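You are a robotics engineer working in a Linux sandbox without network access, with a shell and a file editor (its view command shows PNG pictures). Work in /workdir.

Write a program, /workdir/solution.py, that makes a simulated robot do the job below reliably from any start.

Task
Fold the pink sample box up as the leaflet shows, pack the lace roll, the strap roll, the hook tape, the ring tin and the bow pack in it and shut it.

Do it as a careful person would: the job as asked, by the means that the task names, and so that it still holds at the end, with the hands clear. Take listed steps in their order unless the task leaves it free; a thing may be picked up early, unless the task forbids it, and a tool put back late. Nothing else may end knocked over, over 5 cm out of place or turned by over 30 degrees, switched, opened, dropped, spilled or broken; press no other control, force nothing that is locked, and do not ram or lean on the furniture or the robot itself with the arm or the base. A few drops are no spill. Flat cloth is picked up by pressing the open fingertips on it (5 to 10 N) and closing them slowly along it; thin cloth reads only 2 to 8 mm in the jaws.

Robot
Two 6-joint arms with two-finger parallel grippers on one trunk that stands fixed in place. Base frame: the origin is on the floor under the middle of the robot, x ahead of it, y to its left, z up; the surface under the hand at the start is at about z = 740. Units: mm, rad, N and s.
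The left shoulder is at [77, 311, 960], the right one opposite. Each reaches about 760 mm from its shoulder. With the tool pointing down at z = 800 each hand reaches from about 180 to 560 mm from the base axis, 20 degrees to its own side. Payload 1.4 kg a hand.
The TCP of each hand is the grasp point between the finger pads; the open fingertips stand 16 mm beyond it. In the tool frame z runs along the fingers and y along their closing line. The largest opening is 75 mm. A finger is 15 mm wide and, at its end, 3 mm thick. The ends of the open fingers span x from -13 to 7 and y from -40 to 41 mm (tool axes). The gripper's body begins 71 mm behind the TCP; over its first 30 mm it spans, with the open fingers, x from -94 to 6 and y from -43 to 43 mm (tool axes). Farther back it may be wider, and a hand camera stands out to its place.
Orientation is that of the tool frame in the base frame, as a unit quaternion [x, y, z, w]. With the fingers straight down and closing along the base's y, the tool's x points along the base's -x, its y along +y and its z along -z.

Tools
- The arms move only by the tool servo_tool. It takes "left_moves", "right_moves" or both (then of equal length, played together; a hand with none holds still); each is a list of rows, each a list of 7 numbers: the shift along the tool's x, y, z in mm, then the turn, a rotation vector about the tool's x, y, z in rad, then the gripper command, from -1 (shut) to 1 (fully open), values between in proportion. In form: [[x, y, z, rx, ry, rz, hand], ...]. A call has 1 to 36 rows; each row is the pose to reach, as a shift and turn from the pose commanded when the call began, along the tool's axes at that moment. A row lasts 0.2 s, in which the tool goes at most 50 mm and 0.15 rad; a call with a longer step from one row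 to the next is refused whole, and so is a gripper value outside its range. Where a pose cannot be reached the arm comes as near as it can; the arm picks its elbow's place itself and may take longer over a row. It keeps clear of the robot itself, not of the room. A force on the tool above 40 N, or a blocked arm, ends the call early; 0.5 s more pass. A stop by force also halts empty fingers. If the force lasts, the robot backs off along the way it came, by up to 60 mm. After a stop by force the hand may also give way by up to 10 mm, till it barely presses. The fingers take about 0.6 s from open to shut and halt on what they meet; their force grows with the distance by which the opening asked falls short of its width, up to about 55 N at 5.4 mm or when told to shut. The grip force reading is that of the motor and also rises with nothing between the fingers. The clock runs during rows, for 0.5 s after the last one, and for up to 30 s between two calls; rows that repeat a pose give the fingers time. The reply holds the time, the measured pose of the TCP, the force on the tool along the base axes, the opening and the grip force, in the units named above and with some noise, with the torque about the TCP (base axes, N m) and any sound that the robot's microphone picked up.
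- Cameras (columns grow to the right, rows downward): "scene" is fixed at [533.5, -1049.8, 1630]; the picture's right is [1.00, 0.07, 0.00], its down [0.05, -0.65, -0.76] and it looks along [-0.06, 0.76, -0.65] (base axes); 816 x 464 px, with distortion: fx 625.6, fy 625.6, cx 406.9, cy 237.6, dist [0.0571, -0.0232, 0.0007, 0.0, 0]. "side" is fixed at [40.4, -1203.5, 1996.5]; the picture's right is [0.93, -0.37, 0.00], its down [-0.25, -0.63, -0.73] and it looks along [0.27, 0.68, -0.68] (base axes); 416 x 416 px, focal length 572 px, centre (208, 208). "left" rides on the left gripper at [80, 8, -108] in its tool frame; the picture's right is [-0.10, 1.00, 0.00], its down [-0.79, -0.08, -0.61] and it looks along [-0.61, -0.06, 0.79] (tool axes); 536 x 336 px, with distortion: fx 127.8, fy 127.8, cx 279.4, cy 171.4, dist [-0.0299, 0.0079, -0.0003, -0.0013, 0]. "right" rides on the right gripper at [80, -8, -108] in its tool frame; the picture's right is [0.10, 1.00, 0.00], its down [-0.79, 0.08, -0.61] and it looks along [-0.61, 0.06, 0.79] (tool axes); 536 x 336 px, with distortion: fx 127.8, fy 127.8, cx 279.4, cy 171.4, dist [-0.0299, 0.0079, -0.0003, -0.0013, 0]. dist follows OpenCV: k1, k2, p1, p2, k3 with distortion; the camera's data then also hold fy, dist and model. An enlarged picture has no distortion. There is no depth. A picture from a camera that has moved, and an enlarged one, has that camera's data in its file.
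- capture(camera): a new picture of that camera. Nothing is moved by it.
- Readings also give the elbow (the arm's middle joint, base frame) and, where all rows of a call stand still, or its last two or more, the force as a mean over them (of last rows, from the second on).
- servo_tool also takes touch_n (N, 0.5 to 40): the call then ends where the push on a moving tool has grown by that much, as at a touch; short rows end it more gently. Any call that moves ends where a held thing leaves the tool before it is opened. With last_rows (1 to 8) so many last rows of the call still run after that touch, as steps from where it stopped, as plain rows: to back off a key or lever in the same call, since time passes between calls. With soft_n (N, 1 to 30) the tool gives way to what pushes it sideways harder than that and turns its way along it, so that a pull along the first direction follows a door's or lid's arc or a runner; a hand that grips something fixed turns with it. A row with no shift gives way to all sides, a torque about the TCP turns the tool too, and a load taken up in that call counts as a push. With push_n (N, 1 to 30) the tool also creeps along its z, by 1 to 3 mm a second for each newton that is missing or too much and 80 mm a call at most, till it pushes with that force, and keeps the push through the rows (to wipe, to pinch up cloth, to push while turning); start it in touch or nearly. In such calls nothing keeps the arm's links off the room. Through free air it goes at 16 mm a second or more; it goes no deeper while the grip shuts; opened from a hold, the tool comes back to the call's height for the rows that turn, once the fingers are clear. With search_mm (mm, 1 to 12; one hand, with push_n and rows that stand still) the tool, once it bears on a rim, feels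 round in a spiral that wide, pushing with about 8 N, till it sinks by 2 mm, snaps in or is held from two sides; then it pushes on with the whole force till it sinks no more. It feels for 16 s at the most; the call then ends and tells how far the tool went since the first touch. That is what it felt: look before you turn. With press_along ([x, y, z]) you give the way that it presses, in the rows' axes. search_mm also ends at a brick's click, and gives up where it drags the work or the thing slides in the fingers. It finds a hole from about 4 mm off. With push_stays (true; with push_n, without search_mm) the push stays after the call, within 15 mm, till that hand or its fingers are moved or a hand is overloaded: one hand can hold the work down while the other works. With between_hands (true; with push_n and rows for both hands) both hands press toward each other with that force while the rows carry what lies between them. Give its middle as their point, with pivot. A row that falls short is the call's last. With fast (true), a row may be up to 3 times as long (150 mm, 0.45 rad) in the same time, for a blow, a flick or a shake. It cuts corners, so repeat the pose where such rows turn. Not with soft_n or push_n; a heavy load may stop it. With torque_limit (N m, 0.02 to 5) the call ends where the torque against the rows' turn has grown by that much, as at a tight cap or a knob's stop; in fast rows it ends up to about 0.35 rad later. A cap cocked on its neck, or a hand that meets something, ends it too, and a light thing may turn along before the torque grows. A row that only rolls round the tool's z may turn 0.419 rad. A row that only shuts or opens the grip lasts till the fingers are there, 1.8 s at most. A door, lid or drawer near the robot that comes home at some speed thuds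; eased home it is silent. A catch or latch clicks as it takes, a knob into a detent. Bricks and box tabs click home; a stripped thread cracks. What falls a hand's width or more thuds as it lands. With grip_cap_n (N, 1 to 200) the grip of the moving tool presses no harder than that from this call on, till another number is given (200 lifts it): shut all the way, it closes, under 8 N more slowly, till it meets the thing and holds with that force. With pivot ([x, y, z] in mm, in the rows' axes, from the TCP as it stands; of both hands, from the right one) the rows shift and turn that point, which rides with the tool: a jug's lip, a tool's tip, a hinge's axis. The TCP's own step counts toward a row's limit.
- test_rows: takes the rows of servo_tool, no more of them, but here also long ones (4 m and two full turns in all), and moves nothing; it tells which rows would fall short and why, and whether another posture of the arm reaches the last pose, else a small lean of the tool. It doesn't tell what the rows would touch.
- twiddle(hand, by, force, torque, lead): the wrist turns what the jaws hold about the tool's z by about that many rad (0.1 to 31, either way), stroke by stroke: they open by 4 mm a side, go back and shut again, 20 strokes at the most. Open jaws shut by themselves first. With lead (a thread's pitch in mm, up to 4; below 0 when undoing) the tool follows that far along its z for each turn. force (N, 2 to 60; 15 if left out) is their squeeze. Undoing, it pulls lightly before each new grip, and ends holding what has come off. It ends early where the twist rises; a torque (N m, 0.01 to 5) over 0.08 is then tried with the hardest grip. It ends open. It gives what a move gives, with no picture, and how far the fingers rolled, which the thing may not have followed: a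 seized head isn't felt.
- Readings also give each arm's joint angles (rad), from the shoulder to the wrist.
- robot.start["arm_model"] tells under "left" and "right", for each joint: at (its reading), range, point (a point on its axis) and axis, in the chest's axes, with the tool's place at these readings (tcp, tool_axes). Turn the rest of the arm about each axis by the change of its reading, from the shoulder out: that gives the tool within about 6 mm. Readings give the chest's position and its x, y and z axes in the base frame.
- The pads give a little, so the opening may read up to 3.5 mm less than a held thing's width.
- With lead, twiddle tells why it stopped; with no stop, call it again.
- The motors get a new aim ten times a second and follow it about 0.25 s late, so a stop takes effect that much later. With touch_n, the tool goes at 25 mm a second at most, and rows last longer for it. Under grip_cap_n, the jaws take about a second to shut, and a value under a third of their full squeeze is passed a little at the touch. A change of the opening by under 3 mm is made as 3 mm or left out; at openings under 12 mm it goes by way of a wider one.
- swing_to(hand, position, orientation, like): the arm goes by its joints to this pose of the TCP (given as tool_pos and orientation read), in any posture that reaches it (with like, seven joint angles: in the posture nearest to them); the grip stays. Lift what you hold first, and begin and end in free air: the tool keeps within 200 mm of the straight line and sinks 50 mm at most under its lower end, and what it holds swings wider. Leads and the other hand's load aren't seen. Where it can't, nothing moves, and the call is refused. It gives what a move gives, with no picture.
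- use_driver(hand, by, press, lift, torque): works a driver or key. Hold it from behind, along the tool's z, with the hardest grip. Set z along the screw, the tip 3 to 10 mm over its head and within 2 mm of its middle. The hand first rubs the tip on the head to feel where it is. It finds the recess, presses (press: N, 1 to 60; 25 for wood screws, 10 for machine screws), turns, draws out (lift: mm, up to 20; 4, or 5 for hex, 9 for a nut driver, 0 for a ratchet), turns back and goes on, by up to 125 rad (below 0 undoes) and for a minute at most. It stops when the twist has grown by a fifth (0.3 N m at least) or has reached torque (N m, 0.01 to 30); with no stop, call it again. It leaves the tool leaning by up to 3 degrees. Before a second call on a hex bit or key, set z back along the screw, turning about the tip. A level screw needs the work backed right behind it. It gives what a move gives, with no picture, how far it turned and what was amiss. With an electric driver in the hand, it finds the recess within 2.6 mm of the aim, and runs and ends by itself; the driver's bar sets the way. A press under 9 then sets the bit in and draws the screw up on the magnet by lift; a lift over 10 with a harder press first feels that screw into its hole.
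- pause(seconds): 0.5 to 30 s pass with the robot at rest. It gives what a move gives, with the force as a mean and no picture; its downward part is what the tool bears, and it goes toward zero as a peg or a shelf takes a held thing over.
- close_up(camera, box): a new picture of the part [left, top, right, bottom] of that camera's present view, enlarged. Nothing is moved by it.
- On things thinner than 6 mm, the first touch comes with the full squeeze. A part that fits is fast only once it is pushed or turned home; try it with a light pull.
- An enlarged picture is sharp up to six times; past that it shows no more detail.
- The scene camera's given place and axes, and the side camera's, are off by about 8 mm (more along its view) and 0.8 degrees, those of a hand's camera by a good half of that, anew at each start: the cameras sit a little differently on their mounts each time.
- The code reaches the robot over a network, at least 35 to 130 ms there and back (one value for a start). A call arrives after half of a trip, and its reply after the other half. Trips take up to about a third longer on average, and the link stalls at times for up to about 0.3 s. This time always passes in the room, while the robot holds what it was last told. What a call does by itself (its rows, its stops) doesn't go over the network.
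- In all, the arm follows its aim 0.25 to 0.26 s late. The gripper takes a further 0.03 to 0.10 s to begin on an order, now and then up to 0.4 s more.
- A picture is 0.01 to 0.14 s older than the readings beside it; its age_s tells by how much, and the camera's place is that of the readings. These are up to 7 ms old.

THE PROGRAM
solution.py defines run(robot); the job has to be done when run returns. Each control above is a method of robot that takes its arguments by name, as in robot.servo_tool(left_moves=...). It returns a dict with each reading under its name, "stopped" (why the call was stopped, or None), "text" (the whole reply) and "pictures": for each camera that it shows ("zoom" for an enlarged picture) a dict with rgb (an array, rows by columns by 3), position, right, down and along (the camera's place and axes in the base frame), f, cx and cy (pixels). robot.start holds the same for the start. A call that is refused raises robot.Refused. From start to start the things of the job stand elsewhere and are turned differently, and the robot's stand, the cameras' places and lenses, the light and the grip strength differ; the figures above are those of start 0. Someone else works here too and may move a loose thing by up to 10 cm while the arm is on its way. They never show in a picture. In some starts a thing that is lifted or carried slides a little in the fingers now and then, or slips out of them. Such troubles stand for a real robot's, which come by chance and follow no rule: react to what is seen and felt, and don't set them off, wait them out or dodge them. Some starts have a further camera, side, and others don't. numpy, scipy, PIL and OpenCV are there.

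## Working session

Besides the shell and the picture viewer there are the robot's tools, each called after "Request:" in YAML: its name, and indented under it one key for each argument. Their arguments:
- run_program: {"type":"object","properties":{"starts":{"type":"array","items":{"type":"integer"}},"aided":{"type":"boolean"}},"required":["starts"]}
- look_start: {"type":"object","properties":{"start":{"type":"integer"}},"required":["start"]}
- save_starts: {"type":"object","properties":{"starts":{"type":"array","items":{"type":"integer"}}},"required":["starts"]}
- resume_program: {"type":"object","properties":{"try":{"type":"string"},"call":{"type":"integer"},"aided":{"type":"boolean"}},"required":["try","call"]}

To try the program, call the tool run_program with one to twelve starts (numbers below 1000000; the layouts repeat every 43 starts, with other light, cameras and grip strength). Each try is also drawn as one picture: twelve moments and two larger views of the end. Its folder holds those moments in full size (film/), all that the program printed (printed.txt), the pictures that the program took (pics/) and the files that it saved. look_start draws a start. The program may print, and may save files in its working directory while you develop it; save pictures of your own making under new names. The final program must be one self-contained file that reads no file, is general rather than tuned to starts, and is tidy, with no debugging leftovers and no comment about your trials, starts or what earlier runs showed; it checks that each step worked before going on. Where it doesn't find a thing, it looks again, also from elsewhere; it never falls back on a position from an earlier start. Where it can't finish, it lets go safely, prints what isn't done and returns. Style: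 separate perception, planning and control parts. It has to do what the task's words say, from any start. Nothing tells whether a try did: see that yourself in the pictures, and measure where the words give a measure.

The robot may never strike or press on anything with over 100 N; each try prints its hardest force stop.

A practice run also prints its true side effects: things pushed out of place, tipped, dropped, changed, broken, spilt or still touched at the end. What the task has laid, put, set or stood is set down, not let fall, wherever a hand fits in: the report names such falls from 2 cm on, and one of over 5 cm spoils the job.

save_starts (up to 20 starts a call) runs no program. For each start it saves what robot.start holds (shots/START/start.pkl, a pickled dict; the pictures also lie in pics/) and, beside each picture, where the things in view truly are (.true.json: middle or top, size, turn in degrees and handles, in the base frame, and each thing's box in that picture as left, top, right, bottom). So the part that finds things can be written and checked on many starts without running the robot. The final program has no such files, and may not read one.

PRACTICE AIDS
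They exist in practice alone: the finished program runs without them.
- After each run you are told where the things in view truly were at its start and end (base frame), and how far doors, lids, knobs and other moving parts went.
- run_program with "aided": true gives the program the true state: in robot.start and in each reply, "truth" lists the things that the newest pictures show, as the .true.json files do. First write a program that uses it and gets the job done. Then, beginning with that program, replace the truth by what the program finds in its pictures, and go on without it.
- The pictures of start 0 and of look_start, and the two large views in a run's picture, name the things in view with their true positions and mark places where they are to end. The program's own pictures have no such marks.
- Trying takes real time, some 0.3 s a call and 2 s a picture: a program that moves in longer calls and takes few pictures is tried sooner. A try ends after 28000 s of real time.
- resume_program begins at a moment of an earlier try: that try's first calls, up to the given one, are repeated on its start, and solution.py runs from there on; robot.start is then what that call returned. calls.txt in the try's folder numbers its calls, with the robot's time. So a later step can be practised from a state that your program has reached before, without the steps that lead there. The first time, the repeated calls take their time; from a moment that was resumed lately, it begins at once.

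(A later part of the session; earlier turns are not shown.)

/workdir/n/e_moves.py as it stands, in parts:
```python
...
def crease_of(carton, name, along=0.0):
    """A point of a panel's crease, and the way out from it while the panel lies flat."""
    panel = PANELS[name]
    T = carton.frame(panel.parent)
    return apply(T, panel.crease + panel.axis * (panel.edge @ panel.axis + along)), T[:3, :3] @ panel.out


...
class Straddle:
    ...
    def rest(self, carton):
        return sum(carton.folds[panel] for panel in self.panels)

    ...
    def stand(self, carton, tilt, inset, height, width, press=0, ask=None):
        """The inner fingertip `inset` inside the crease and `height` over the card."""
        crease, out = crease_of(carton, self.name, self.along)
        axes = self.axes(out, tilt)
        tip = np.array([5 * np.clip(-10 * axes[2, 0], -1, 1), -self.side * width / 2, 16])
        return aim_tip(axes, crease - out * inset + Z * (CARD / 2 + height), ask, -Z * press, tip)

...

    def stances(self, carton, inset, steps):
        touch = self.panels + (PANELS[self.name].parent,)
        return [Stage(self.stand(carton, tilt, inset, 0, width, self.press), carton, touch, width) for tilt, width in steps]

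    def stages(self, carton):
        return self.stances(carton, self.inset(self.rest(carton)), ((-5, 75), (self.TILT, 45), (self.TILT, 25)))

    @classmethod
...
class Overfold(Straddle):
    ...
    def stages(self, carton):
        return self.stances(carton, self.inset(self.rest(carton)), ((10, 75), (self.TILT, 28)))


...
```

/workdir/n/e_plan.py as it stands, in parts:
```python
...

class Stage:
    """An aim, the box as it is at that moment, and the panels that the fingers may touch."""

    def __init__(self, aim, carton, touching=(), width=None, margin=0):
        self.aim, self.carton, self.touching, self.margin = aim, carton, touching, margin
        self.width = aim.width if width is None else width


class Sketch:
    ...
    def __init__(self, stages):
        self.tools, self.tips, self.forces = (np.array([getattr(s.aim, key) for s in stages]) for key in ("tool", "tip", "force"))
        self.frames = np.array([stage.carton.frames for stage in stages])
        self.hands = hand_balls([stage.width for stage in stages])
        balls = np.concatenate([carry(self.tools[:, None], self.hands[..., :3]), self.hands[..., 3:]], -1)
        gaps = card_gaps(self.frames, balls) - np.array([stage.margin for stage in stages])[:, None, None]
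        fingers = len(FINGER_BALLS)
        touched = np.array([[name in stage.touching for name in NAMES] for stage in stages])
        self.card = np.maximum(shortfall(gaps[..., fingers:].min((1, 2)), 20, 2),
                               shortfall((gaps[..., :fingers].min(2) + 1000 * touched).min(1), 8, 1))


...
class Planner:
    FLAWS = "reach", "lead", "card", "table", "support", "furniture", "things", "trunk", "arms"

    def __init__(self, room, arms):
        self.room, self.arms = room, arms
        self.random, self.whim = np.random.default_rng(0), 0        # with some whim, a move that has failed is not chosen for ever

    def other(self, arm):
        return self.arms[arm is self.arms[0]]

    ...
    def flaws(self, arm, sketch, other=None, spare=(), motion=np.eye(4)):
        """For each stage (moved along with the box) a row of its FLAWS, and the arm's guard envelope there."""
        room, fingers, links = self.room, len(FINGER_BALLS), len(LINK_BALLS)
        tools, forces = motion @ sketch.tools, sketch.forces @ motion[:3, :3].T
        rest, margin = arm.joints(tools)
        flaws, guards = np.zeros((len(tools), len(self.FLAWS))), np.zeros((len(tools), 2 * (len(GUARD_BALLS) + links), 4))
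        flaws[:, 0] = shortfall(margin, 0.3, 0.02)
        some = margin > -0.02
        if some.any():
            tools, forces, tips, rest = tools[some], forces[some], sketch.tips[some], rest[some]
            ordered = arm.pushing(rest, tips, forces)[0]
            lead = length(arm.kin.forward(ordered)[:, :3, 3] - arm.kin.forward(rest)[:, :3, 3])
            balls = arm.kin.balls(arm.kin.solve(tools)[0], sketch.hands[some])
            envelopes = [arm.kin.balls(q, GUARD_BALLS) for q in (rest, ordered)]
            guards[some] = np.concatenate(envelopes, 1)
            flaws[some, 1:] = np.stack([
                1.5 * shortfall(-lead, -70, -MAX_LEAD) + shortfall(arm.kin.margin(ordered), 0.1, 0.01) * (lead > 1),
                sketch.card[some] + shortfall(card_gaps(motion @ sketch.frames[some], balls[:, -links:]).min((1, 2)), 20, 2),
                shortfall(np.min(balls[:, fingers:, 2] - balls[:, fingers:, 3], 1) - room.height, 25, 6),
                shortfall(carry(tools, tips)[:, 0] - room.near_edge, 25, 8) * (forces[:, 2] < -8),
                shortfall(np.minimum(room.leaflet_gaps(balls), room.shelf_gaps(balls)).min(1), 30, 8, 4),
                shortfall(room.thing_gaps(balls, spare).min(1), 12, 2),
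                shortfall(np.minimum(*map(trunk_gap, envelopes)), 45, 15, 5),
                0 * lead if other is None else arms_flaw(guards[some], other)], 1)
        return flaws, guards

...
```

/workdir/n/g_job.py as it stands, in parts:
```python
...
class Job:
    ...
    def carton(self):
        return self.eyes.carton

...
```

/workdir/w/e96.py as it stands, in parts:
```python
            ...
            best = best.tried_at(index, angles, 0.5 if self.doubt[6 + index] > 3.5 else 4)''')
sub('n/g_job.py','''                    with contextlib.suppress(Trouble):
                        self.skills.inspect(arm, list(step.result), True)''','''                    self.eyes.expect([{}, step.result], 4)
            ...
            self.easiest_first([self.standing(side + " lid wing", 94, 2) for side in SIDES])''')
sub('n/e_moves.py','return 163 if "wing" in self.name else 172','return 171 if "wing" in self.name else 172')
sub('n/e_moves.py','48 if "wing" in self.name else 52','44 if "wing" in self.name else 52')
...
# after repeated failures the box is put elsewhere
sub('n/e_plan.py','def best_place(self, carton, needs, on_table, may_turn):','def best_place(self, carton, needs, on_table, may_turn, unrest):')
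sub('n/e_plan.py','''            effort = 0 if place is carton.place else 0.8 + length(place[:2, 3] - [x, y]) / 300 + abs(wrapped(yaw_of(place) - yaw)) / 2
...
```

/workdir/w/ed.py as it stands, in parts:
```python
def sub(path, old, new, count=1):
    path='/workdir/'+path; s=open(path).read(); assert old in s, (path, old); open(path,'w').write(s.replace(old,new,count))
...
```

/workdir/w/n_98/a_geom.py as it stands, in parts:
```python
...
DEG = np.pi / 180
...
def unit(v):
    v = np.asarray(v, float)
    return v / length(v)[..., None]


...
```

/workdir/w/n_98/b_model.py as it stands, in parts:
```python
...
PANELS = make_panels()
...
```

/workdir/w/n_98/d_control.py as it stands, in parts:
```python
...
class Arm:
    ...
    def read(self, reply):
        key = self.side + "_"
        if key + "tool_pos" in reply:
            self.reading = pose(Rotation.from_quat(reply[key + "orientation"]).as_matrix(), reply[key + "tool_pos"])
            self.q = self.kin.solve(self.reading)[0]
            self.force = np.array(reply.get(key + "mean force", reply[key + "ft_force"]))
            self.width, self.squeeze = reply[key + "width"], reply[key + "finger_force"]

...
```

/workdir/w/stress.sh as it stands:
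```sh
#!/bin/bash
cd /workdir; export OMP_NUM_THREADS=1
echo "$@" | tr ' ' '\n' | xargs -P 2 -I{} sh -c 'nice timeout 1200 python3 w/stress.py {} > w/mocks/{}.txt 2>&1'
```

```bash
cd /workdir; cat n/d_control.py
```

```text
# ---------------------------------------------------------------------------
# Control: soft arms brought to true poses, with set forces
# ---------------------------------------------------------------------------

SMALL_TURNS = Rotation.from_rotvec(sorted(itertools.product(np.linspace(-0.3, 0.3, 17), repeat=3), key=np.linalg.norm)[:2500]).as_matrix()


class Aim:
    """A true tool pose; the force that the point `tip` is to exert there; the opening to ask for."""

    def __init__(self, tool, width=None, force=None, tip=TIP):
        self.tool, self.width, self.tip = tool, width, np.asarray(tip, float)
        self.force = np.zeros(3) if force is None else force


def aim_tip(axes, point, width=None, force=None, tip=TIP):
    return Aim(pose(axes, point - axes @ tip), width, force, tip)


def shifted_aim(aim, shift):
    return Aim(shifted(aim.tool, shift), aim.width, None, aim.tip)


class Arm:
    def __init__(self, side, start):
        self.side, self.sign = side, 1 if side == "left" else -1
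        self.kin = Kinematics(start, side)
        self.mount, self.offsets, self.flex = np.eye(4), np.zeros(6), LINK_FLEX.copy()
        self.eye, self.cast = np.eye(4), np.zeros(2)        # its camera's misplacement and colour cast
        self.bias = np.zeros(6)
        self.read(start)
        self.resync()
        self.opening, self.adrift = min(75.0, self.width), False

    def read(self, reply):
        key = self.side + "_"
        if key + "tool_pos" in reply:
            self.reading = pose(Rotation.from_quat(reply[key + "orientation"]).as_matrix(), reply[key + "tool_pos"])
            self.q = self.kin.solve(self.reading)[0]
            self.force = np.array(reply.get(key + "mean force", reply[key + "ft_force"]))
            self.width, self.squeeze = reply[key + "width"], reply[key + "finger_force"]

    def resync(self):
        """Take the measured pose for the commanded one, as the robot does (to within some mm) at a stop."""
        self.commanded, self.wanted, self.passed = self.reading.copy(), self.q.copy(), self.q.copy()
        self.load, self.play = np.zeros(6), np.zeros(6)
        self.aim = Aim(self.true())

    def pose_at(self, q, load=0):
        """Where the tool truly is at these joint readings."""
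        return self.mount @ self.kin.forward(q + self.offsets + self.flex * (self.kin.gravity(q) - load))

    def true(self):
        return self.pose_at(self.q, self.load)

    def tip(self):
        """Where the point that was aimed last truly is."""
        return apply(self.true(), self.aim.tip)

    def is_astray(self):
        """Whether the tool is farther from its commanded pose than soft joints account for."""
        miss = inverse(self.commanded) @ self.reading
        return length(miss[:3, 3]) + 150 * length(rotvec(miss[:3, :3])) > 18

    def joints(self, tool):
        """The joint readings at which the tool truly has this pose, and their margin."""
        q, margin = self.kin.solve(inverse(self.mount) @ tool)
        q = q - self.offsets
        q = q - self.flex * self.kin.gravity(q)
        return q, np.minimum(margin, self.kin.margin(q))

    def nearest(self, aim):
        """The joints for an aim. At the end of the arm's reach the tool is turned about its tip, as little as will do."""
        q, margin = self.joints(aim.tool)
        if margin > 0.015:
            return q
        tools = np.tile(aim.tool, (len(SMALL_TURNS), 1, 1))
        tools[:, :3, :3] = SMALL_TURNS @ aim.tool[:3, :3]
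        tools[:, :3, 3] = apply(aim.tool, aim.tip) - tools[:, :3, :3] @ aim.tip
        q, margin = self.joints(tools)
        if margin.max() <= 0.015:
            raise Trouble("the %s arm does not reach so far" % self.side)
        return q[np.argmax(margin > 0.015)]

    def pushing(self, q, tip, force):
        """The joints to command so that the tip exerts a force at these joints, and the torques of that force."""
        T, points, axes = self.kin.chain(q)
        torques = np.sum(np.cross(axes, carry(T, tip)[..., None, :] - points) * force[..., None, :], -1) / 1000
        return q + torques * (1 / STIFFNESS + self.flex), torques

    def row(self, q, opening):
        """The row for these joints, led through the backlash, and the pose that it commands."""
        self.play = np.clip(self.play + 2 * (q - self.passed), -BACKLASH, BACKLASH)
        self.passed = q
        T = self.kin.forward(q + self.play)
        step = inverse(self.commanded) @ T
        return [*map(float, step[:3, 3]), *map(float, rotvec(step[:3, :3])), float(np.clip(opening / 37.5 - 1, -1, 1))], T


class Rig:
    """Both arms of the robot."""

    def __init__(self, robot):
        self.robot = robot
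        self.arms = Arm("left", robot.start), Arm("right", robot.start)
        self.clicks, self.restless = 0, False

    def other(self, arm):
        return self.arms[arm is self.arms[0]]

    def call(self, name, **arguments):
        reply, before = getattr(self.robot, name)(**arguments), np.array([arm.q for arm in self.arms])
        for arm in self.arms:
            arm.read(reply)
        self.restless = np.abs([arm.q for arm in self.arms] - before).max() > 0.008
        self.clicks += sum(line.count("click") for line in reply["text"].splitlines() if line.startswith("heard"))
        return reply

    def move(self, paths, step=30, turn=0.12, hold=0, swing=False, **options):
        """Lead arms through aims, straight or (swing) by their joints."""
        step, turn = min(step, 38), min(turn, 0.125)
        tracks = {arm: [(arm.wanted, arm.opening)] for arm in paths}
        for aims in zip(*paths.values()):
            legs = {}
            for arm, aim in zip(paths, aims):
                start, opening = tracks[arm][-1]
                end = start
                if aim.tool is not None:
                    arm.goal = arm.nearest(aim)
                    end, arm.load = arm.pushing(arm.goal, aim.tip, aim.force)
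                    end, arm.aim = arm.kin.within(end + arm.bias, 0.008), aim
                legs[arm] = start, end, opening if aim.width is None else aim.width
            count = max(self.rows_needed(arm, *legs[arm][:2], step, turn, swing) for arm in paths)
            for arm, (start, end, opening) in legs.items():
                tracks[arm] += [(q, opening) for q in self.leg(arm, start, end, count, swing)]
        tracks = {arm: track[1:] + track[-1:] * hold for arm, track in tracks.items()}
        for first in range(0, len(next(iter(tracks.values()))), 36):
            rows = {arm: [arm.row(*point) for point in track[first:first + 36]] for arm, track in tracks.items()}
            reply = self.call("servo_tool", **{arm.side + "_moves": [r[0] for r in rows[arm]] for arm in paths}, **options)
            for arm in paths:
                arm.commanded = rows[arm][-1][1]
                arm.wanted, arm.opening = tracks[arm][first + len(rows[arm]) - 1]
            if reply["stopped"] or "out of reach" in reply["text"]:
                reason = reply["stopped"] or "out of reach"
                for arm in paths:
                    arm.adrift = True
                    if reply["stopped"]:
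                        arm.resync()
                raise (Slip if "left the tool" in reason else Trouble)("a move fell short: " + reason)

    @staticmethod
    def leg(arm, start, end, count, swing):
        shares = np.arange(1, count) / count
        if swing:
            return [start + t * (end - start) for t in shares] + [end]
        A, B = arm.kin.forward(start), arm.kin.forward(end)
        return [arm.kin.within(arm.kin.solve(between(A, B, t))[0], 0.006) for t in shares] + [end]

    def rows_needed(self, arm, start, end, step, turn, swing):
        probes = 6 if swing else 1
        poses = [arm.kin.forward(q) for q in [start] + self.leg(arm, start, end, probes, swing)]
        strides = [inverse(A) @ B for A, B in zip(poses, poses[1:])]
        need = max(max(length(D[:3, 3]) / step, length(rotvec(D[:3, :3])) / turn) for D in strides)
        return max(1, int(np.ceil(need * probes)))

    def anchor(self, arm):
        """In free air: agree with the robot on the commanded pose, which it drops at a stop or when something leaves the fingers."""
        if arm.is_astray():
            self.come_to_rest()
        if arm.adrift or arm.is_astray():
            arm.adrift, target = False, arm.reading.copy()
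            try:
                self.call("swing_to", hand=arm.side, position=target[:3, 3].tolist(), like=np.insert(arm.q, 2, 0).tolist(),
                          orientation=Rotation.from_matrix(target[:3, :3]).as_quat().tolist())
            except self.robot.Refused:
                target = arm.reading.copy()
            arm.resync()
            arm.commanded = target

    def settle(self, arm, tolerance=0.8):
        """In free air, or against something that yields: trim the command until the tool rests on its aim."""
        for _ in range(3):
            miss = inverse(arm.aim.tool) @ arm.true()
            if length(miss[:3, 3]) + 50 * length(rotvec(miss[:3, :3])) < tolerance:
                return
            arm.bias = np.clip(arm.bias + 0.7 * (arm.goal - arm.q), -0.04, 0.04)
            self.move({arm: [Aim(arm.aim.tool, None, arm.aim.force, arm.aim.tip)]}, hold=2)

    def knead(self, arm, aims, **options):
        """A move in which the card may come off a finger, which the robot takes for a loss and stops at."""
        for _ in range(3):
            with contextlib.suppress(Slip):
                return self.move({arm: aims}, **options)
            aims = aims[-1:]

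    def grip(self, arm, width, hold=0, **options):
        self.move({arm: [Aim(None, width)]}, hold=hold, **options)

    def shift(self, arm, vector, **options):
        """Take the force off the tool, then move it without turning."""
        shares = (0, 1) if arm.aim.force.any() else (1,)
        self.move({arm: [Aim(shifted(arm.aim.tool, share * vector), tip=arm.aim.tip) for share in shares]}, **options)

    def unload(self, arm):
        """Take the force off a tool, wherever it has got to."""
        arm.bias[:] = 0
        self.move({arm: [Aim(arm.true(), tip=arm.aim.tip)]}, step=14, hold=1)

    def wait(self, seconds):
        self.call("pause", seconds=seconds)

    def come_to_rest(self):
        for _ in range(4):
            if self.restless:
                self.wait(0.6)
```

```bash
cd /workdir; for s in 24 25 28; do python3 w/lg.py 98 $s | grep -v "^[0-9]* [0-9]* [lr] tip" | grep -i "wing\|blocked\|best_place" | cut -c1-330 | head -24; echo; done
```

```text
388 best_place from cost 10: (array([350., 40.]), -170) ['bow pack'] 41s
554 best_place from cost 3.1: stay [] 44s
658 >> raise_panel (r left lid wing -1 L6 A0) 55 128 cost 1.5.. d3s19p128 reached 59.3/14 19.7/0;. d3s19p128 reached 57.1/19 19.7/0;
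686 NOTE ['stopped in row 18 (right hand): the arm was blocked (hand on something outside); the commanded pose is now the measured one']
686 TROUBLE a move fell short: stopped in row 18 (right hand): the arm was blocked (hand on something outside);
715 >> raise_panel (r left lid wing -1 L6 A-12.5) 55 128 cost 1.1.. d3s19p128 59.3/16 28.8/0; {llw=1} d3s19p128 reached 56.9/18 20.6/0;. d3s19p128 reached 60.1/20 19.1/0;.
758 best_place from cost 1.1: (array([430., 0.]), 150) [] 8s
772 >> raise_panel (r left lid wing -1 L0 A0) 55 128 cost -0.1. {llw=24} d3s19p128 60.2/17 49.6/7; {llw=60} d2s19p128 reached 57.4/16 38.3/3 20.5/0;.
806 >> crease Overfold(r left lid wing -1 L0 A0) 94 cost 0.1. {llw=96}
825 >> raise_panel (r right lid wing 1 L12 A25) 55 128 cost 1.6.. d3s19p128 66.4/15 28.4/0; {rlw=21} d3s19p128 61.3/20 43.0/7; {rlw=34} d2s19p128 53.2/14 30.1/10 30.0/21; {rlw=66} d2s19p128 reached 49.0/5 20.0/0 19.7/0;.
876 >> crease Overfold(r right lid wing 1 L0 A12.5) 94 cost 0.1. {rlw=94}
893 >> crease_lid WingLift(r left lid wing -1 L-20 A20 follow=0.2) Hold(l L0 (30, 10) T90 t0) cost 0.7.. {bw=15}
1051 best_place from cost 10: (array([410., 40.]), 170) [] 4s

190 best_place from cost 20.4: (array([370., 0.]), 140) ['bow pack'] 2s
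333 best_place from cost 10: (array([370., 0.]), 180) [] 27s
571 >> raise_panel (r left lid wing -1 L6 A0) 55 128 cost 1.3 {ls=84}. d3s19p128 63.7/17 32.0/0;
590 NOTE ['stopped in row 16 (right hand): the arm was blocked (hand on something outside); the commanded pose is now the measured one']
590 TROUBLE a move fell short: stopped in row 16 (right hand): the arm was blocked (hand on something outside);
619 >> raise_panel (r left lid wing -1 L6 A-25) 55 128 cost 0.9 {ls=88}. d3s19p128 reached 61.7/18 21.1/0;
640 NOTE ['stopped in row 15 (right hand): the arm was blocked (hand on something outside); the commanded pose is now the measured one']
640 TROUBLE a move fell short: stopped in row 15 (right hand): the arm was blocked (hand on something outside);
670 best_place from cost 1: (array([430., 40.]), 160) [] 7s
685 >> raise_panel (r left lid wing -1 L6 A-12.5) 55 128 cost 0.3 {ls=88} {llw=-3} d3s19p128 reached 62.0/17 21.1/0;. d3s19p128 reached 62.0/21 20.5/0;. d3s19p128 reached 61.4/23 20.8/0;.
727 >> raise_panel (r left lid wing -1 L6 A12.5) 55 128 cost 0.4.. d3s19p128 63.7/17 30.7/0; {llw=-0} d3s19p128 62.7/22 25.1/0; {llw=18} d3s19p128 63.0/22 35.3/5; {llw=30} d2s19p128 54.8/14 31.0/21 31.0/21; {llw=58} d2s19p128 reached 49.8/13 21.1/0 20.8/0;.
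788 >> crease Overfold(r left lid wing -1 L0 A0) 94 cost 0.2. {llw=96}
807 >> raise_panel (r right lid wing 1 L12 A25) 55 128 cost 1.5. {rlw=6} d3s19p128 58.4/16 33.3/0; {rlw=36} d3s19p128 60.1/5 39.6/6; {rlw=63} d2s19p128 reached 53.8/0 21.4/0 21.4/0;.
848 >> crease Overfold(r right lid wing 1 L0 A25) 94 cost 0.2. {rs=91 rbe=88 rlw=95}
864 >> crease_lid WingLift(r left lid wing -1 L-10 A20 follow=0.2) Hold(l L0 (30, 10) T90 t0) cost 0.6.. {bw=15}
1031 best_place from cost 3.5: (array([390., 80.]), 180) [] 5s

153 NOTE ['stopped in row 14 (left hand): the arm was blocked (hand on something outside); the commanded pose is now the measured one']
153 TROUBLE a move fell short: stopped in row 14 (left hand): the arm was blocked (hand on something outside); t
181 best_place from cost 0.9: (array([370., 80.]), -170) ['hook tape', 'bow pack'] 1s
352 best_place from cost 19.6: (array([390., 130.]), 140) [] 4s
496 best_place from cost 0.3: (array([370., 80.]), 140) [] 0s
616 best_place from cost 10: (array([370., 40.]), 180) [] 40s
748 best_place from cost 2.9: stay [] 57s
845 >> raise_panel (r left lid wing -1 L6 A0) 55 128 cost 1 {ls=88}. d3s19p128 reached 59.5/17 19.6/0;. d3s19p128 reached 58.7/12 19.8/0;
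878 NOTE ['stopped in row 17 (right hand): the arm was blocked (hand on something outside); the commanded pose is now the measured one']
878 TROUBLE a move fell short: stopped in row 17 (right hand): the arm was blocked (hand on something outside);
907 >> raise_panel (r left lid wing -1 L0 A-12.5) 55 128 cost 0.8 {ls=86 llw=-0} {llw=3} d3s19p128 reached 59.9/16 19.6/0;
930 NOTE ['stopped in row 16 (right hand): the arm was blocked (hand on something outside); the commanded pose is now the measured one']
930 TROUBLE a move fell short: stopped in row 16 (right hand): the arm was blocked (hand on something outside);
959 best_place from cost 0.6: (array([450., 0.]), 150) [] 10s
974 >> raise_panel (r left lid wing -1 L0 A-25) 55 128 cost -0. {ls=88 llw=30} d2s19p128 58.1/19 39.9/7;
1018 >> crease Overfold(r left lid wing -1 L0 A0) 94 cost 0. {llw=94}
1036 >> raise_panel (r right lid wing 1 L12 A25) 55 128 cost 1.2. {rlw=3} d3s19p128 reached 61.9/16 19.8/0; {rlw=23} d3s19p128 63.1/16 34.8/7; {rlw=34} d2s19p128 56.4/15 32.5/9 29.8/19; {rlw=68} d2s19p128 reached 46.4/4 19.9/0 19.8/0;.
1089 >> crease Overfold(r right lid wing 1 L0 A0) 94 cost 0.1. {rlw=95}
1108 >> crease_lid WingLift(r left lid wing -1 L-20 A20 follow=0.2) Hold(l L0 (30, 10) T60 t0) cost 0.7.. {bw=15}
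1133 best_place from cost 2.4: (array([450., 0.]), 180) [] 47s
```

```bash
cd /workdir; cat > w/q8.py <<'E'
import glob,re,numpy as np,pickle
rows=[]
for d in sorted(glob.glob('/workdir/runs/09[3-9]_start*')+glob.glob('/workdir/runs/1*_start*')):
    try: L=open(d+'/log.txt').read().split('\n')
    except Exception: continue
    place=None; folds={}; cur=None
    for l in L:
        m=re.search(r'see . +[\d./]+ \((-?\d+) (-?\d+) (-?\d+)\) (.*?)\|',l)
        if m:
            place=list(map(float,m.groups()[:3])); folds.update({k:float(v) for k,v in re.findall(r'(\w+)=(-?\d+)',m.group(4))})
        m=re.search(r'>> raise_panel Straddle\((.) name=(.*) side=(-?\d) lean=(-?\d+) along=(\S+)\).* cost (\S+)',l)
        if m:
            arm,name,side,lean,along,cost=m.groups(); key=''.join(w[0] for w in name.split()); cur=None
            if folds.get(key,0)<9 and name!='wall top':
                yaw=np.radians(place[2]); ex=np.array([np.cos(yaw),np.sin(yaw)]); ey=np.array([-ex[1],ex[0]])
                s=-1 if 'left' in name else 1
                out,pt=(ey,ey*280) if 'flap' in name else (s*ex,s*ex*100+(ey*205 if 'wing' in name else 0))
                p=np.array(place[:2])+pt-[77,311 if arm=='l' else -311]; rad=p/np.linalg.norm(p)
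                ang=np.degrees(np.arctan2(rad[0]*out[1]-rad[1]*out[0],rad@out))*(1 if arm=='l' else -1)
                cur=dict(run=d.split('/')[-1],key=key,arm=arm,side=side,lean=lean,dist=np.linalg.norm(p),ang=ang,cost=cost,seq='',done=False); rows.append(cur)
        elif '>>' in l: cur=None
        if cur and not cur['done']:
            if 'stroke dip' in l:
                cur['done']=folds.get(cur['key'],0)>=9; cur['seq']+='+' if cur['done'] else '-'
            if 'TROUBLE' in l: cur['seq']+='B'
for kind in ('w','s','f'):
    print(kind)
    for r in sorted([r for r in rows if r['key'][-1]==kind],key=lambda r:r['ang']): print('%s %s%s L%s d%d a%d c%s %s |'%(r['key'],r['arm'],r['side'],r['lean'],r['dist'],r['ang'],r['cost'],r['seq']),end=' ')
    print()
E
python3 w/q8.py; tail -n1 w/mocks/{20,21,26}.txt
```

```text
==> w/mocks/20.txt <==
111/209s >> crease Overfold(l name=left side side=1 lean=0 along=0) 88 cost 0.1

==> w/mocks/21.txt <==
OK cpu 28 calls 737

==> w/mocks/26.txt <==
494/982s == state: bow pack(2.6,)Traceback (most recent call last):
  File "/workdir/w/q8.py", line 15, in <module>
    yaw=np.radians(place[2]); ex=np.array([np.cos(yaw),np.sin(yaw)]); ey=np.array([-ex[1],ex[0]])
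                   ~~~~~^^^
TypeError: 'NoneType' object is not subscriptable
```

```bash
cd /workdir; sed -i "s/if folds.get(key,0)<9 and name/if place and folds.get(key,0)<9 and name/" w/q8.py; python3 w/q8.py; tail -n1 w/mocks/{20,21,26}.txt
```

```text
w
rlw r-1 L0 d291 a-174 c0.5 --+ | rlw r-1 L12 d271 a-168 c0.8 + | rlw r-1 L0 d348 a-154 c1.4 --+ | rlw r1 L-6 d337 a-148 c1.2 + | llw l-1 L0 d296 a-129 c0.1 + | rlw r1 L0 d296 a-128 c0.1 + | rlw r1 L0 d290 a-110 c0.1 --+ | rlw r1 L0 d334 a-106 c0.1 + | rlw r1 L12 d283 a-104 c1.5 -+ | rlw r1 L0 d354 a-100 c0.2 + | rlw r1 L0 d351 a-100 c0.1 + | rlw r1 L12 d251 a-99 c1.6 -+ | rlw r1 L12 d270 a-98 c1.2 -+ | rlw r1 L0 d390 a-96 c0.1 + | rlw r1 L0 d368 a-84 c0.1 + | rlw r1 L12 d317 a-83 c1.2 -+ | rlw r1 L12 d312 a-81 c0.9 + | rlw r1 L12 d379 a-68 c1.6 + | llw r-1 L12 d422 a12 c1.9 -B | llw r-1 L6 d439 a14 c1.5 --B | llw r-1 L6 d409 a16 c1.3 -B | llw r-1 L6 d429 a17 c1.1 --- | llw r-1 L6 d404 a17 c0.9 -B | llw r-1 L6 d430 a18 c1.0 --B | llw r-1 L0 d431 a19 c0.8 -B | rlw l1 L6 d378 a21 c1.0 -+ | llw r-1 L6 d392 a24 c0.9 --- | llw r-1 L6 d403 a25 c1.0 --- | llw r-1 L6 d409 a25 c0.9 --- | llw r-1 L6 d387 a32 c0.6 + | llw r-1 L6 d362 a33 c0.3 + | llw r-1 L6 d418 a35 c0.7 -+ | llw r-1 L0 d378 a35 c0.3 + | llw r-1 L6 d415 a35 c0.8 --- | llw r-1 L6 d419 a36 c0.6 -+ | llw r-1 L6 d405 a37 c0.4 --+ | llw r-1 L6 d400 a38 c0.3 --- | llw r-1 L0 d348 a44 c-0.1 + | llw r-1 L0 d377 a45 c0.2 -+ | llw r-1 L0 d364 a49 c0.2 + | llw r-1 L0 d430 a53 c0.4 -+ | llw r-1 L0 d465 a56 c0.7 -+ | llw r-1 L0 d307 a56 c0.0 + | llw r-1 L0 d348 a62 c0.0 + | llw r-1 L0 d404 a65 c0.1 + | llw r-1 L0 d379 a66 c0.1 + | rlw r-1 L0 d279 a179 c0.3 --+ | 
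s
rs l1 L12 d224 a-174 c1.1 + | rs l1 L0 d321 a-156 c0.7 -+ | rs r1 L0 d430 a-79 c0.2 + | ls l1 L0 d463 a29 c1.4 -B | rs l1 L0 d471 a29 c1.7 -B | ls r-1 L-6 d498 a47 c1.3 -+ | ls l1 L0 d385 a50 c0.2 + | ls l1 L0 d380 a50 c0.1 -+ | ls r-1 L0 d476 a60 c0.5 + | ls r-1 L-6 d503 a62 c0.9 + | ls l1 L0 d422 a63 c0.4 -+ | ls l1 L0 d389 a65 c0.1 + | ls l1 L0 d449 a65 c-0.0 + | ls l1 L0 d446 a66 c0.2 --- | rs l1 L0 d456 a74 c0.3 + | ls r-1 L0 d429 a75 c0.1 + | ls r-1 L0 d454 a79 c0.2 + | ls r-1 L0 d509 a80 c0.5 + | ls r-1 L0 d451 a80 c0.3 + | ls r-1 L0 d478 a83 c0.4 + | rs l1 L0 d267 a166 c0.1 + | rs l1 L0 d258 a166 c0.2 + | 
f
lf r-1 L0 d400 a75 c0.3 -+ | lf r-1 L0 d365 a85 c0.2 + | lf r-1 L0 d328 a92 c0.2 + | lf r-1 L0 d295 a95 c0.1 + | lf r-1 L0 d418 a99 c0.5 B | lf r-1 L0 d305 a100 c0.2 + | lf r-1 L0 d356 a100 c0.3 + | lf r-1 L0 d387 a104 c0.4 + | lf r-1 L0 d269 a107 c0.1 + | lf r-1 L0 d354 a107 c0.3 -B | lf r-1 L0 d353 a113 c0.2 -+ | lf r-1 L0 d342 a115 c0.3 + | lf l1 L0 d341 a115 c0.3 + | lf r-1 L0 d283 a122 c0.3 -+ | lf r-1 L0 d282 a123 c0.1 + | lf r-1 L-6 d308 a127 c0.5 + | lf r-1 L0 d239 a153 c1.4 + | lf r-1 L-6 d342 a154 c1.6 + | lf r-1 L6 d234 a156 c1.0 + | 
==> w/mocks/20.txt <==
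178/348s == state: folding in the right front ear

==> w/mocks/21.txt <==
OK cpu 28 calls 737

==> w/mocks/26.txt <==
610/1206s == state: shutting the lid
```

```bash
cd /workdir; cat > w/e1.py <<'E'
exec(open('/workdir/w/ed.py').read())
P='n/e_plan.py'; M='n/e_moves.py'; J='n/g_job.py'
sub(P,'''    """An aim, the box as it is at that moment, and the panels that the fingers may touch."""

    def __init__(self, aim, carton, touching=(), width=None, margin=0):
        self.aim, self.carton, self.touching, self.margin = aim, carton, touching, margin
''','''    """An aim, the box as it is at that moment, the panels that the fingers may touch, and the way to an edge that they lift."""

    def __init__(self, aim, carton, touching=(), width=None, margin=0, edge=(0, 0, 0)):
        self.aim, self.carton, self.touching, self.margin, self.edge = aim, carton, touching, margin, edge
''')
sub(P,'''        self.frames = np.array([stage.carton.frames for stage in stages])
''','''        self.frames, self.edges = np.array([s.carton.frames for s in stages]), np.array([s.edge for s in stages])
''')
sub(P,'''FLAWS = "reach", "lead", "card",''','''FLAWS = "reach", "lead", "skid", "card",''')
sub(P,'''                sketch.card[some] + shortfall''','''                skid_flaw(arm, tools, sketch.edges[some] @ motion[:3, :3].T),
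                sketch.card[some] + shortfall''')
sub(P,'''class Stage:
''','''def skid_flaw(arm, tools, edges):
    """The standing finger is apt to skid when the edge to be lifted points away from the shoulder."""
    outward = np.sum(unit(tools[:, :2, 3] - arm.kin.origin[:2]) * edges[:, :2], 1)
    return np.clip((58 - np.arccos(np.clip(outward, -1, 1)) / DEG) / 13, 0, 2) ** 2


class Stage:
''')
sub(M,'''    def stances(self, carton, inset, steps):
        touch = self.panels + (PANELS[self.name].parent,)
        return [Stage(self.stand(carton, tilt, inset, 0, width, self.press), carton, touch, width) for tilt, width in steps]

    def stages(self, carton):
        return self.stances(carton, self.inset(self.rest(carton)), ((-5, 75), (self.TILT, 45), (self.TILT, 25)))
''','''    def stances(self, carton, steps, lifting=False):
        inset, touch = self.inset(self.rest(carton)), self.panels + (PANELS[self.name].parent,)
        edge = crease_of(carton, self.name)[1] * lifting
        return [Stage(self.stand(carton, tilt, inset, 0, width, self.press), carton, touch, width, edge=edge) for tilt, width in steps]

    def stages(self, carton):
        return self.stances(carton, ((-5, 75), (self.TILT, 45), (self.TILT, 25)), self.rest(carton) < 15)
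''')
sub(M,"return self.stances(carton, self.inset(self.rest(carton)), ((10, 75), (self.TILT, 28)))","return self.stances(carton, ((10, 75), (self.TILT, 28)))")
E
python3 w/e1.py; tail -n1 w/mocks/{20,21,26}.txt; grep -h "transfer\|lock_front\|best_place" w/mocks/{26,21}.txt | cut -c1-200; sleep 20; (bash w/stress.sh 24 25 28 30 100 101 102 103 104 105 >/dev/null 2>&1 &)
```

```text
==> w/mocks/20.txt <==
409/821s == state: bending up the right lid wing

==> w/mocks/21.txt <==
OK cpu 28 calls 737

==> w/mocks/26.txt <==
OK cpu 44 calls 684
170/338s best_place from cost 10.0: (array([350.,   0.]), 180) ['lace roll'] 18s
170/338s >> transfer Grasp(l lean=0 turn=80) Grasp(l lean=0 turn=80) cost 0.2 [430. 230.] -> [419. 322.] [ 135. -348.]
241/465s >> lock_front RollOver(l name=front wall side=1 lean=0 along=0) Hold(r lean=24 spot=(0, 35) turn=300 tilt=-12) cost 2.1
393/773s best_place from cost 31.8: (array([490.,  40.]), 160) [] 4s
494/982s >> transfer Grasp(l lean=0 turn=80) Grasp(l lean=0 turn=20) cost 0.0 [419. 322.] -> [426.  26.] [55. 35.]
512/1014s >> transfer Grasp(l lean=-24 turn=180) Grasp(l lean=-24 turn=0) cost 0.7 [617. 208.] -> [530. -12.] [-55.  35.]
530/1042s >> transfer Grasp(r lean=-24 turn=80) Grasp(r lean=-24 turn=100) cost 0.6 [ 435. -396.] -> [449.  88.] [ 55. -31.]
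550/1087s >> transfer Grasp(r lean=-24 turn=120) Grasp(r lean=-24 turn=20) cost 0.8 [ 532. -334.] -> [489.  38.] [0. 2.]
570/1129s >> transfer Grasp(r lean=-47 turn=190) Grasp(r lean=-47 turn=180) cost 4.9 [ 697. -337.] -> [329. 142.] [187. -41.]
590/1169s >> transfer Grasp(l lean=-24 turn=180) Grasp(l lean=-24 turn=0) cost 0.7 [329. 142.] -> [552.  50.] [-55. -31.]
610/1206s best_place from cost 2.5: (array([450.,  40.]), 170) [] 2s
47/92s best_place from cost 30.5: (array([350., 130.]), 150) ['hook tape', 'bow pack'] 1s
47/92s >> transfer Grasp(r lean=0 turn=100) Grasp(r lean=0 turn=100) cost 0.3 [ 293. -238.] -> [ 300. -342.] [ 23. 526.]
66/122s >> transfer Grasp(r lean=36 turn=10) Grasp(r lean=36 turn=0) cost 5.5 [ 206. -218.] -> [ 420. -312.] [-99. 506.]
188/373s best_place from cost 3.8: (array([370.,  40.]), 180) ['ring tin', 'bow pack'] 8s
188/373s >> transfer Grasp(r lean=0 turn=100) Grasp(r lean=0 turn=80) cost 1.5 [ 448. -137.] -> [ 510. -372.] [-390.  355.]
207/405s >> transfer Grasp(r lean=0 turn=0) Grasp(r lean=0 turn=180) cost 1.0 [ 420. -312.] -> [ 390. -372.] [-286.  415.]
305/591s >> lock_front RollOver(l name=front wall side=1 lean=0 along=0) Hold(r lean=12 spot=(0, 35) turn=300 tilt=-12) cost 2.5
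462/906s best_place from cost 13.0: (array([350.,  40.]), -160) [] 2s
562/1120s >> transfer Grasp(r lean=0 turn=180) Grasp(r lean=0 turn=0) cost 0.0 [ 390. -372.] -> [310. -12.] [55. 35.]
582/1159s >> transfer Grasp(l lean=0 turn=140) Grasp(l lean=0 turn=0) cost 0.0 [249. 450.] -> [414.  26.] [-55.  35.]
602/1195s >> transfer Grasp(l lean=0 turn=100) Grasp(l lean=0 turn=300) cost 0.0 [464. 368.] -> [288.  50.] [ 55. -31.]
620/1226s >> transfer Grasp(r lean=0 turn=100) Grasp(r lean=0 turn=280) cost 0.2 [ 300. -342.] -> [391.  88.] [-55. -31.]
640/1267s >> transfer Grasp(r lean=0 turn=80) Grasp(r lean=0 turn=0) cost 0.3 [ 510. -372.] -> [351.  38.] [0. 2.]
660/1307s best_place from cost 2.3: (array([370.,  40.]), -170) [] 2s
```

```bash
cd /workdir; python3 w/lg.py 98 30 | grep -v "^[0-9]* [0-9]* [lr] tip" | cut -c1-250 | sed -n 1,40p; grep -c . runs/098_start30/printed.txt; cat runs/098_start30/printed.txt | cut -c1-200
```

```text
##### 098_start30

92 things lace roll - 0.64; strap roll - 0.76; hook tape - 0.88; ring tin - 0.74; bow pack - 0.81
92 >> raise_panel (l right side 1 L6 A56) 55 128 cost 0.4. {rs=10} d3s15p128 60.3/11 46.3/6; {rs=26} d2s16p128 61.0/11 39.3/15; {rs=34} d2s16p128 61.5/12 37.1/13 37.1/13; {rs=62} d2s18p128 reached 55.2/7 24.4/0 24.1/0;.
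140 >> crease Overfold(l right side -1 L0 A0) 88 cost 0.1. {rs=79}.. {rs=86 rfe=3}
179 best_place from cost 19.7: (array([350., 80.]), 140) ['hook tape'] 2s
179 >> transfer Grasp(r L0 T100) Grasp(r L0 T80) cost 0.4 [ 319. -159.] -> [ 416. -275.] [-126. 462.] [0.46 hook tape - moved [-42. -44.]] [0.95 hook tape - moved [-1. -1.]]
196 >> draw Clasp(l right side 1 L0 A0) cost 0..
212 >> raise_panel (r left side -1 L0 A56) 55 128 cost 0.4. {ls=20} d3s18p128 67.3/15 56.6/6; {rs=83 ls=31} d2s18p128 65.7/12 49.1/7 38.4/18; {ls=63} d2s18p128 reached 60.2/6 24.6/0 24.4/0;.
257 >> crease Overfold(r left side -1 L0 A56) 88 cost 0.3. {ls=80} {lfe=-3}. {ls=86 lfe=-8}
296 >> fold_ear Roll(l right front ear -1 L0 first=0) Hold(r L12 (-40, 160) T0 t0) cost 0.2 {lbe=-3}. {rs=86 rfe=81 lbe=-6}
320 >> fold_ear Roll(l left front ear 1 L0 first=0) Hold(r L12 (-40, 160) T330 t0) cost 0.4.. {lfe=44}
345 >> fold_ear Roll(l left front ear 1 L0 first=44.339673912204184) Hold(r L24 (-40, 160) T330 t0) cost 0.1 {rs=83}.
360 TROUBLE the fingers have missed the card
387 things lace roll - 0.44; strap roll - 0.67; hook tape - 0.79; ring tin - 0.63; bow pack - 0.80
387 best_place from cost 0.5: (array([390., 0.]), 180) ['hook tape', 'ring tin', 'bow pack'] 68s.. { q0.90/209/0.15}.
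414 things lace roll - 0.46; strap roll - 0.69; hook tape - 0.78; ring tin - 0.62; bow pack - 0.78
414 >> fold_ear Roll(l left front ear 1 L0 first=65.06067660902804) Hold(r L24 (-40, 160) T330 t0) cost 0.3.. {lfe=84}
440 best_place from cost 10: (array([370., 0.]), -170) ['hook tape', 'ring tin', 'bow pack'] 51s
440 >> transfer Grasp(r L0 T80) Grasp(r L0 T120) cost 1.6 [ 415. -273.] -> [ 266. -365.] [-228. 401.] [0.90 hook tape - moved [ 0. -3.]] [0.93 hook tape - moved [-1. 1.]]
460 >> transfer Grasp(l L-35 T140) Grasp(l L-35 T100) cost 2.3 [ 421. -184.] -> [446. 355.] [ 92. -269.] [0.66 ring tin - moved [-2.5 -2.5]] [0.75 ring tin - moved [-0.5 -3.5]] {rs=85 lbe=-13} {rs=81 lbe=-10} {rs=70 q0.89/203/0.13} {rs=82}
507 things lace roll - 0.46; strap roll - 0.67; hook tape - 0.91; ring tin - 0.48; bow pack - 0.79
507 best_place from cost 10: (array([370., 0.]), -170) ['bow pack'] 45s {lfe=81} {rs=79} { q0.92/210/0.13}.
534 things lace roll - 0.45; strap roll - 0.68; hook tape - 0.90; ring tin - 0.46; bow pack - 0.79
534 best_place from cost 10: (array([410., 40.]), 170) ['bow pack'] 45s
534 >> transfer Grasp(r L-12 T0) Grasp(r L-12 T0) cost 1.7 [ 524. -161.] -> [ 506. -365.] [-414. 246.] [0.88 bow pack - moved [-0.2 -0.2]] [0.92 bow pack - moved [ 0.8 -2.2]]
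555 >> draw Clasp(l left side -1 L20 A0) cost -0.1 {rs=83}.
571 >> fold_ear Roll(r left back ear 1 L0 first=0) Hold(l L0 (40, -150) T60 t0) cost -0.1.. {rs=86 lbe=87}
600 >> fold_ear Roll(l right back ear -1 L-16 first=0) Hold(r L24 (-40, 240) T270 t0) cost 1.2.. {rbe=85}
625 >> raise_panel (l wall top 1 L0 A-14) 20 100 cost 0.1. {wt=8} d3s18p100 65.1/17 57.3/6; {wt=15} d3s19p100 66.6/16 55.4/7; {wt=20} d2s19p100 reached 64.7/13 50.3/6 44.8/8;.
665 best_place from cost 10: (array([370., 80.]), -170) [] 64s
665 >> draw Clasp(l left side 1 L-30 A0) cost 0.1. {rs=83}
680 >> lock_front RollOver(l front wall 1 L-16 A0) Hold(r L12 (20, 35) T300 t0) cost 3.1.. {fw=84 wt=84 iw=10 rs=88 rfe=96 lfe=95}
707 NOTE ['stopped in row 1 (left hand): the held thing left the tool; the commanded pose is now the measured one']
709 NOTE ['stopped in row 2 (left hand): the held thing left the tool; the commanded pose is now the measured one'] <click, click> {fw=87 iw=96 rfe=90 ls=89 lfe=90} {fw=90 rfe=82}
731 >> raise_panel (r lid flap -1 L0 A28) 56 101.87878787878788 cost 0.3. {lf=20} d3s19p102 60.8/21 44.7/7; {lf=38} d2s19p102 reached 56.6/14 36.3/9 36.0/8; {lf=60} d2s19p114 reached 48.9/4 26.2/0 26.0/0; {rs=90}
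772 best_place from cost 2.9: (array([450., 40.]), 140) [] 12s
772 >> draw Clasp(l front wall 1 L-10 A0) cost 0 {rfe=86}.
786 >> raise_panel (r left lid wing -1 L0 A0) 55 128 cost 0. {llw=24} d3s19p128 62.9/17 51.9/9; {llw=64} d2s19p128 reached 58.8/16 36.1/0 20.9/1;.
819 >> crease Overfold(r left lid wing -1 L0 A0) 94 cost 0 {lbe=1} {lbe=14 llw=96} {lbe=88}.
5
folding in the left front ear: the fingers have missed the card; trying again
folding in the left front ear: the hook tape cannot be put aside; trying again
folding in the left back ear: the bow pack cannot be put aside; trying again
folding in the left back ear: the bow pack cannot be put aside; trying again
1151/2295s FINISHED
```

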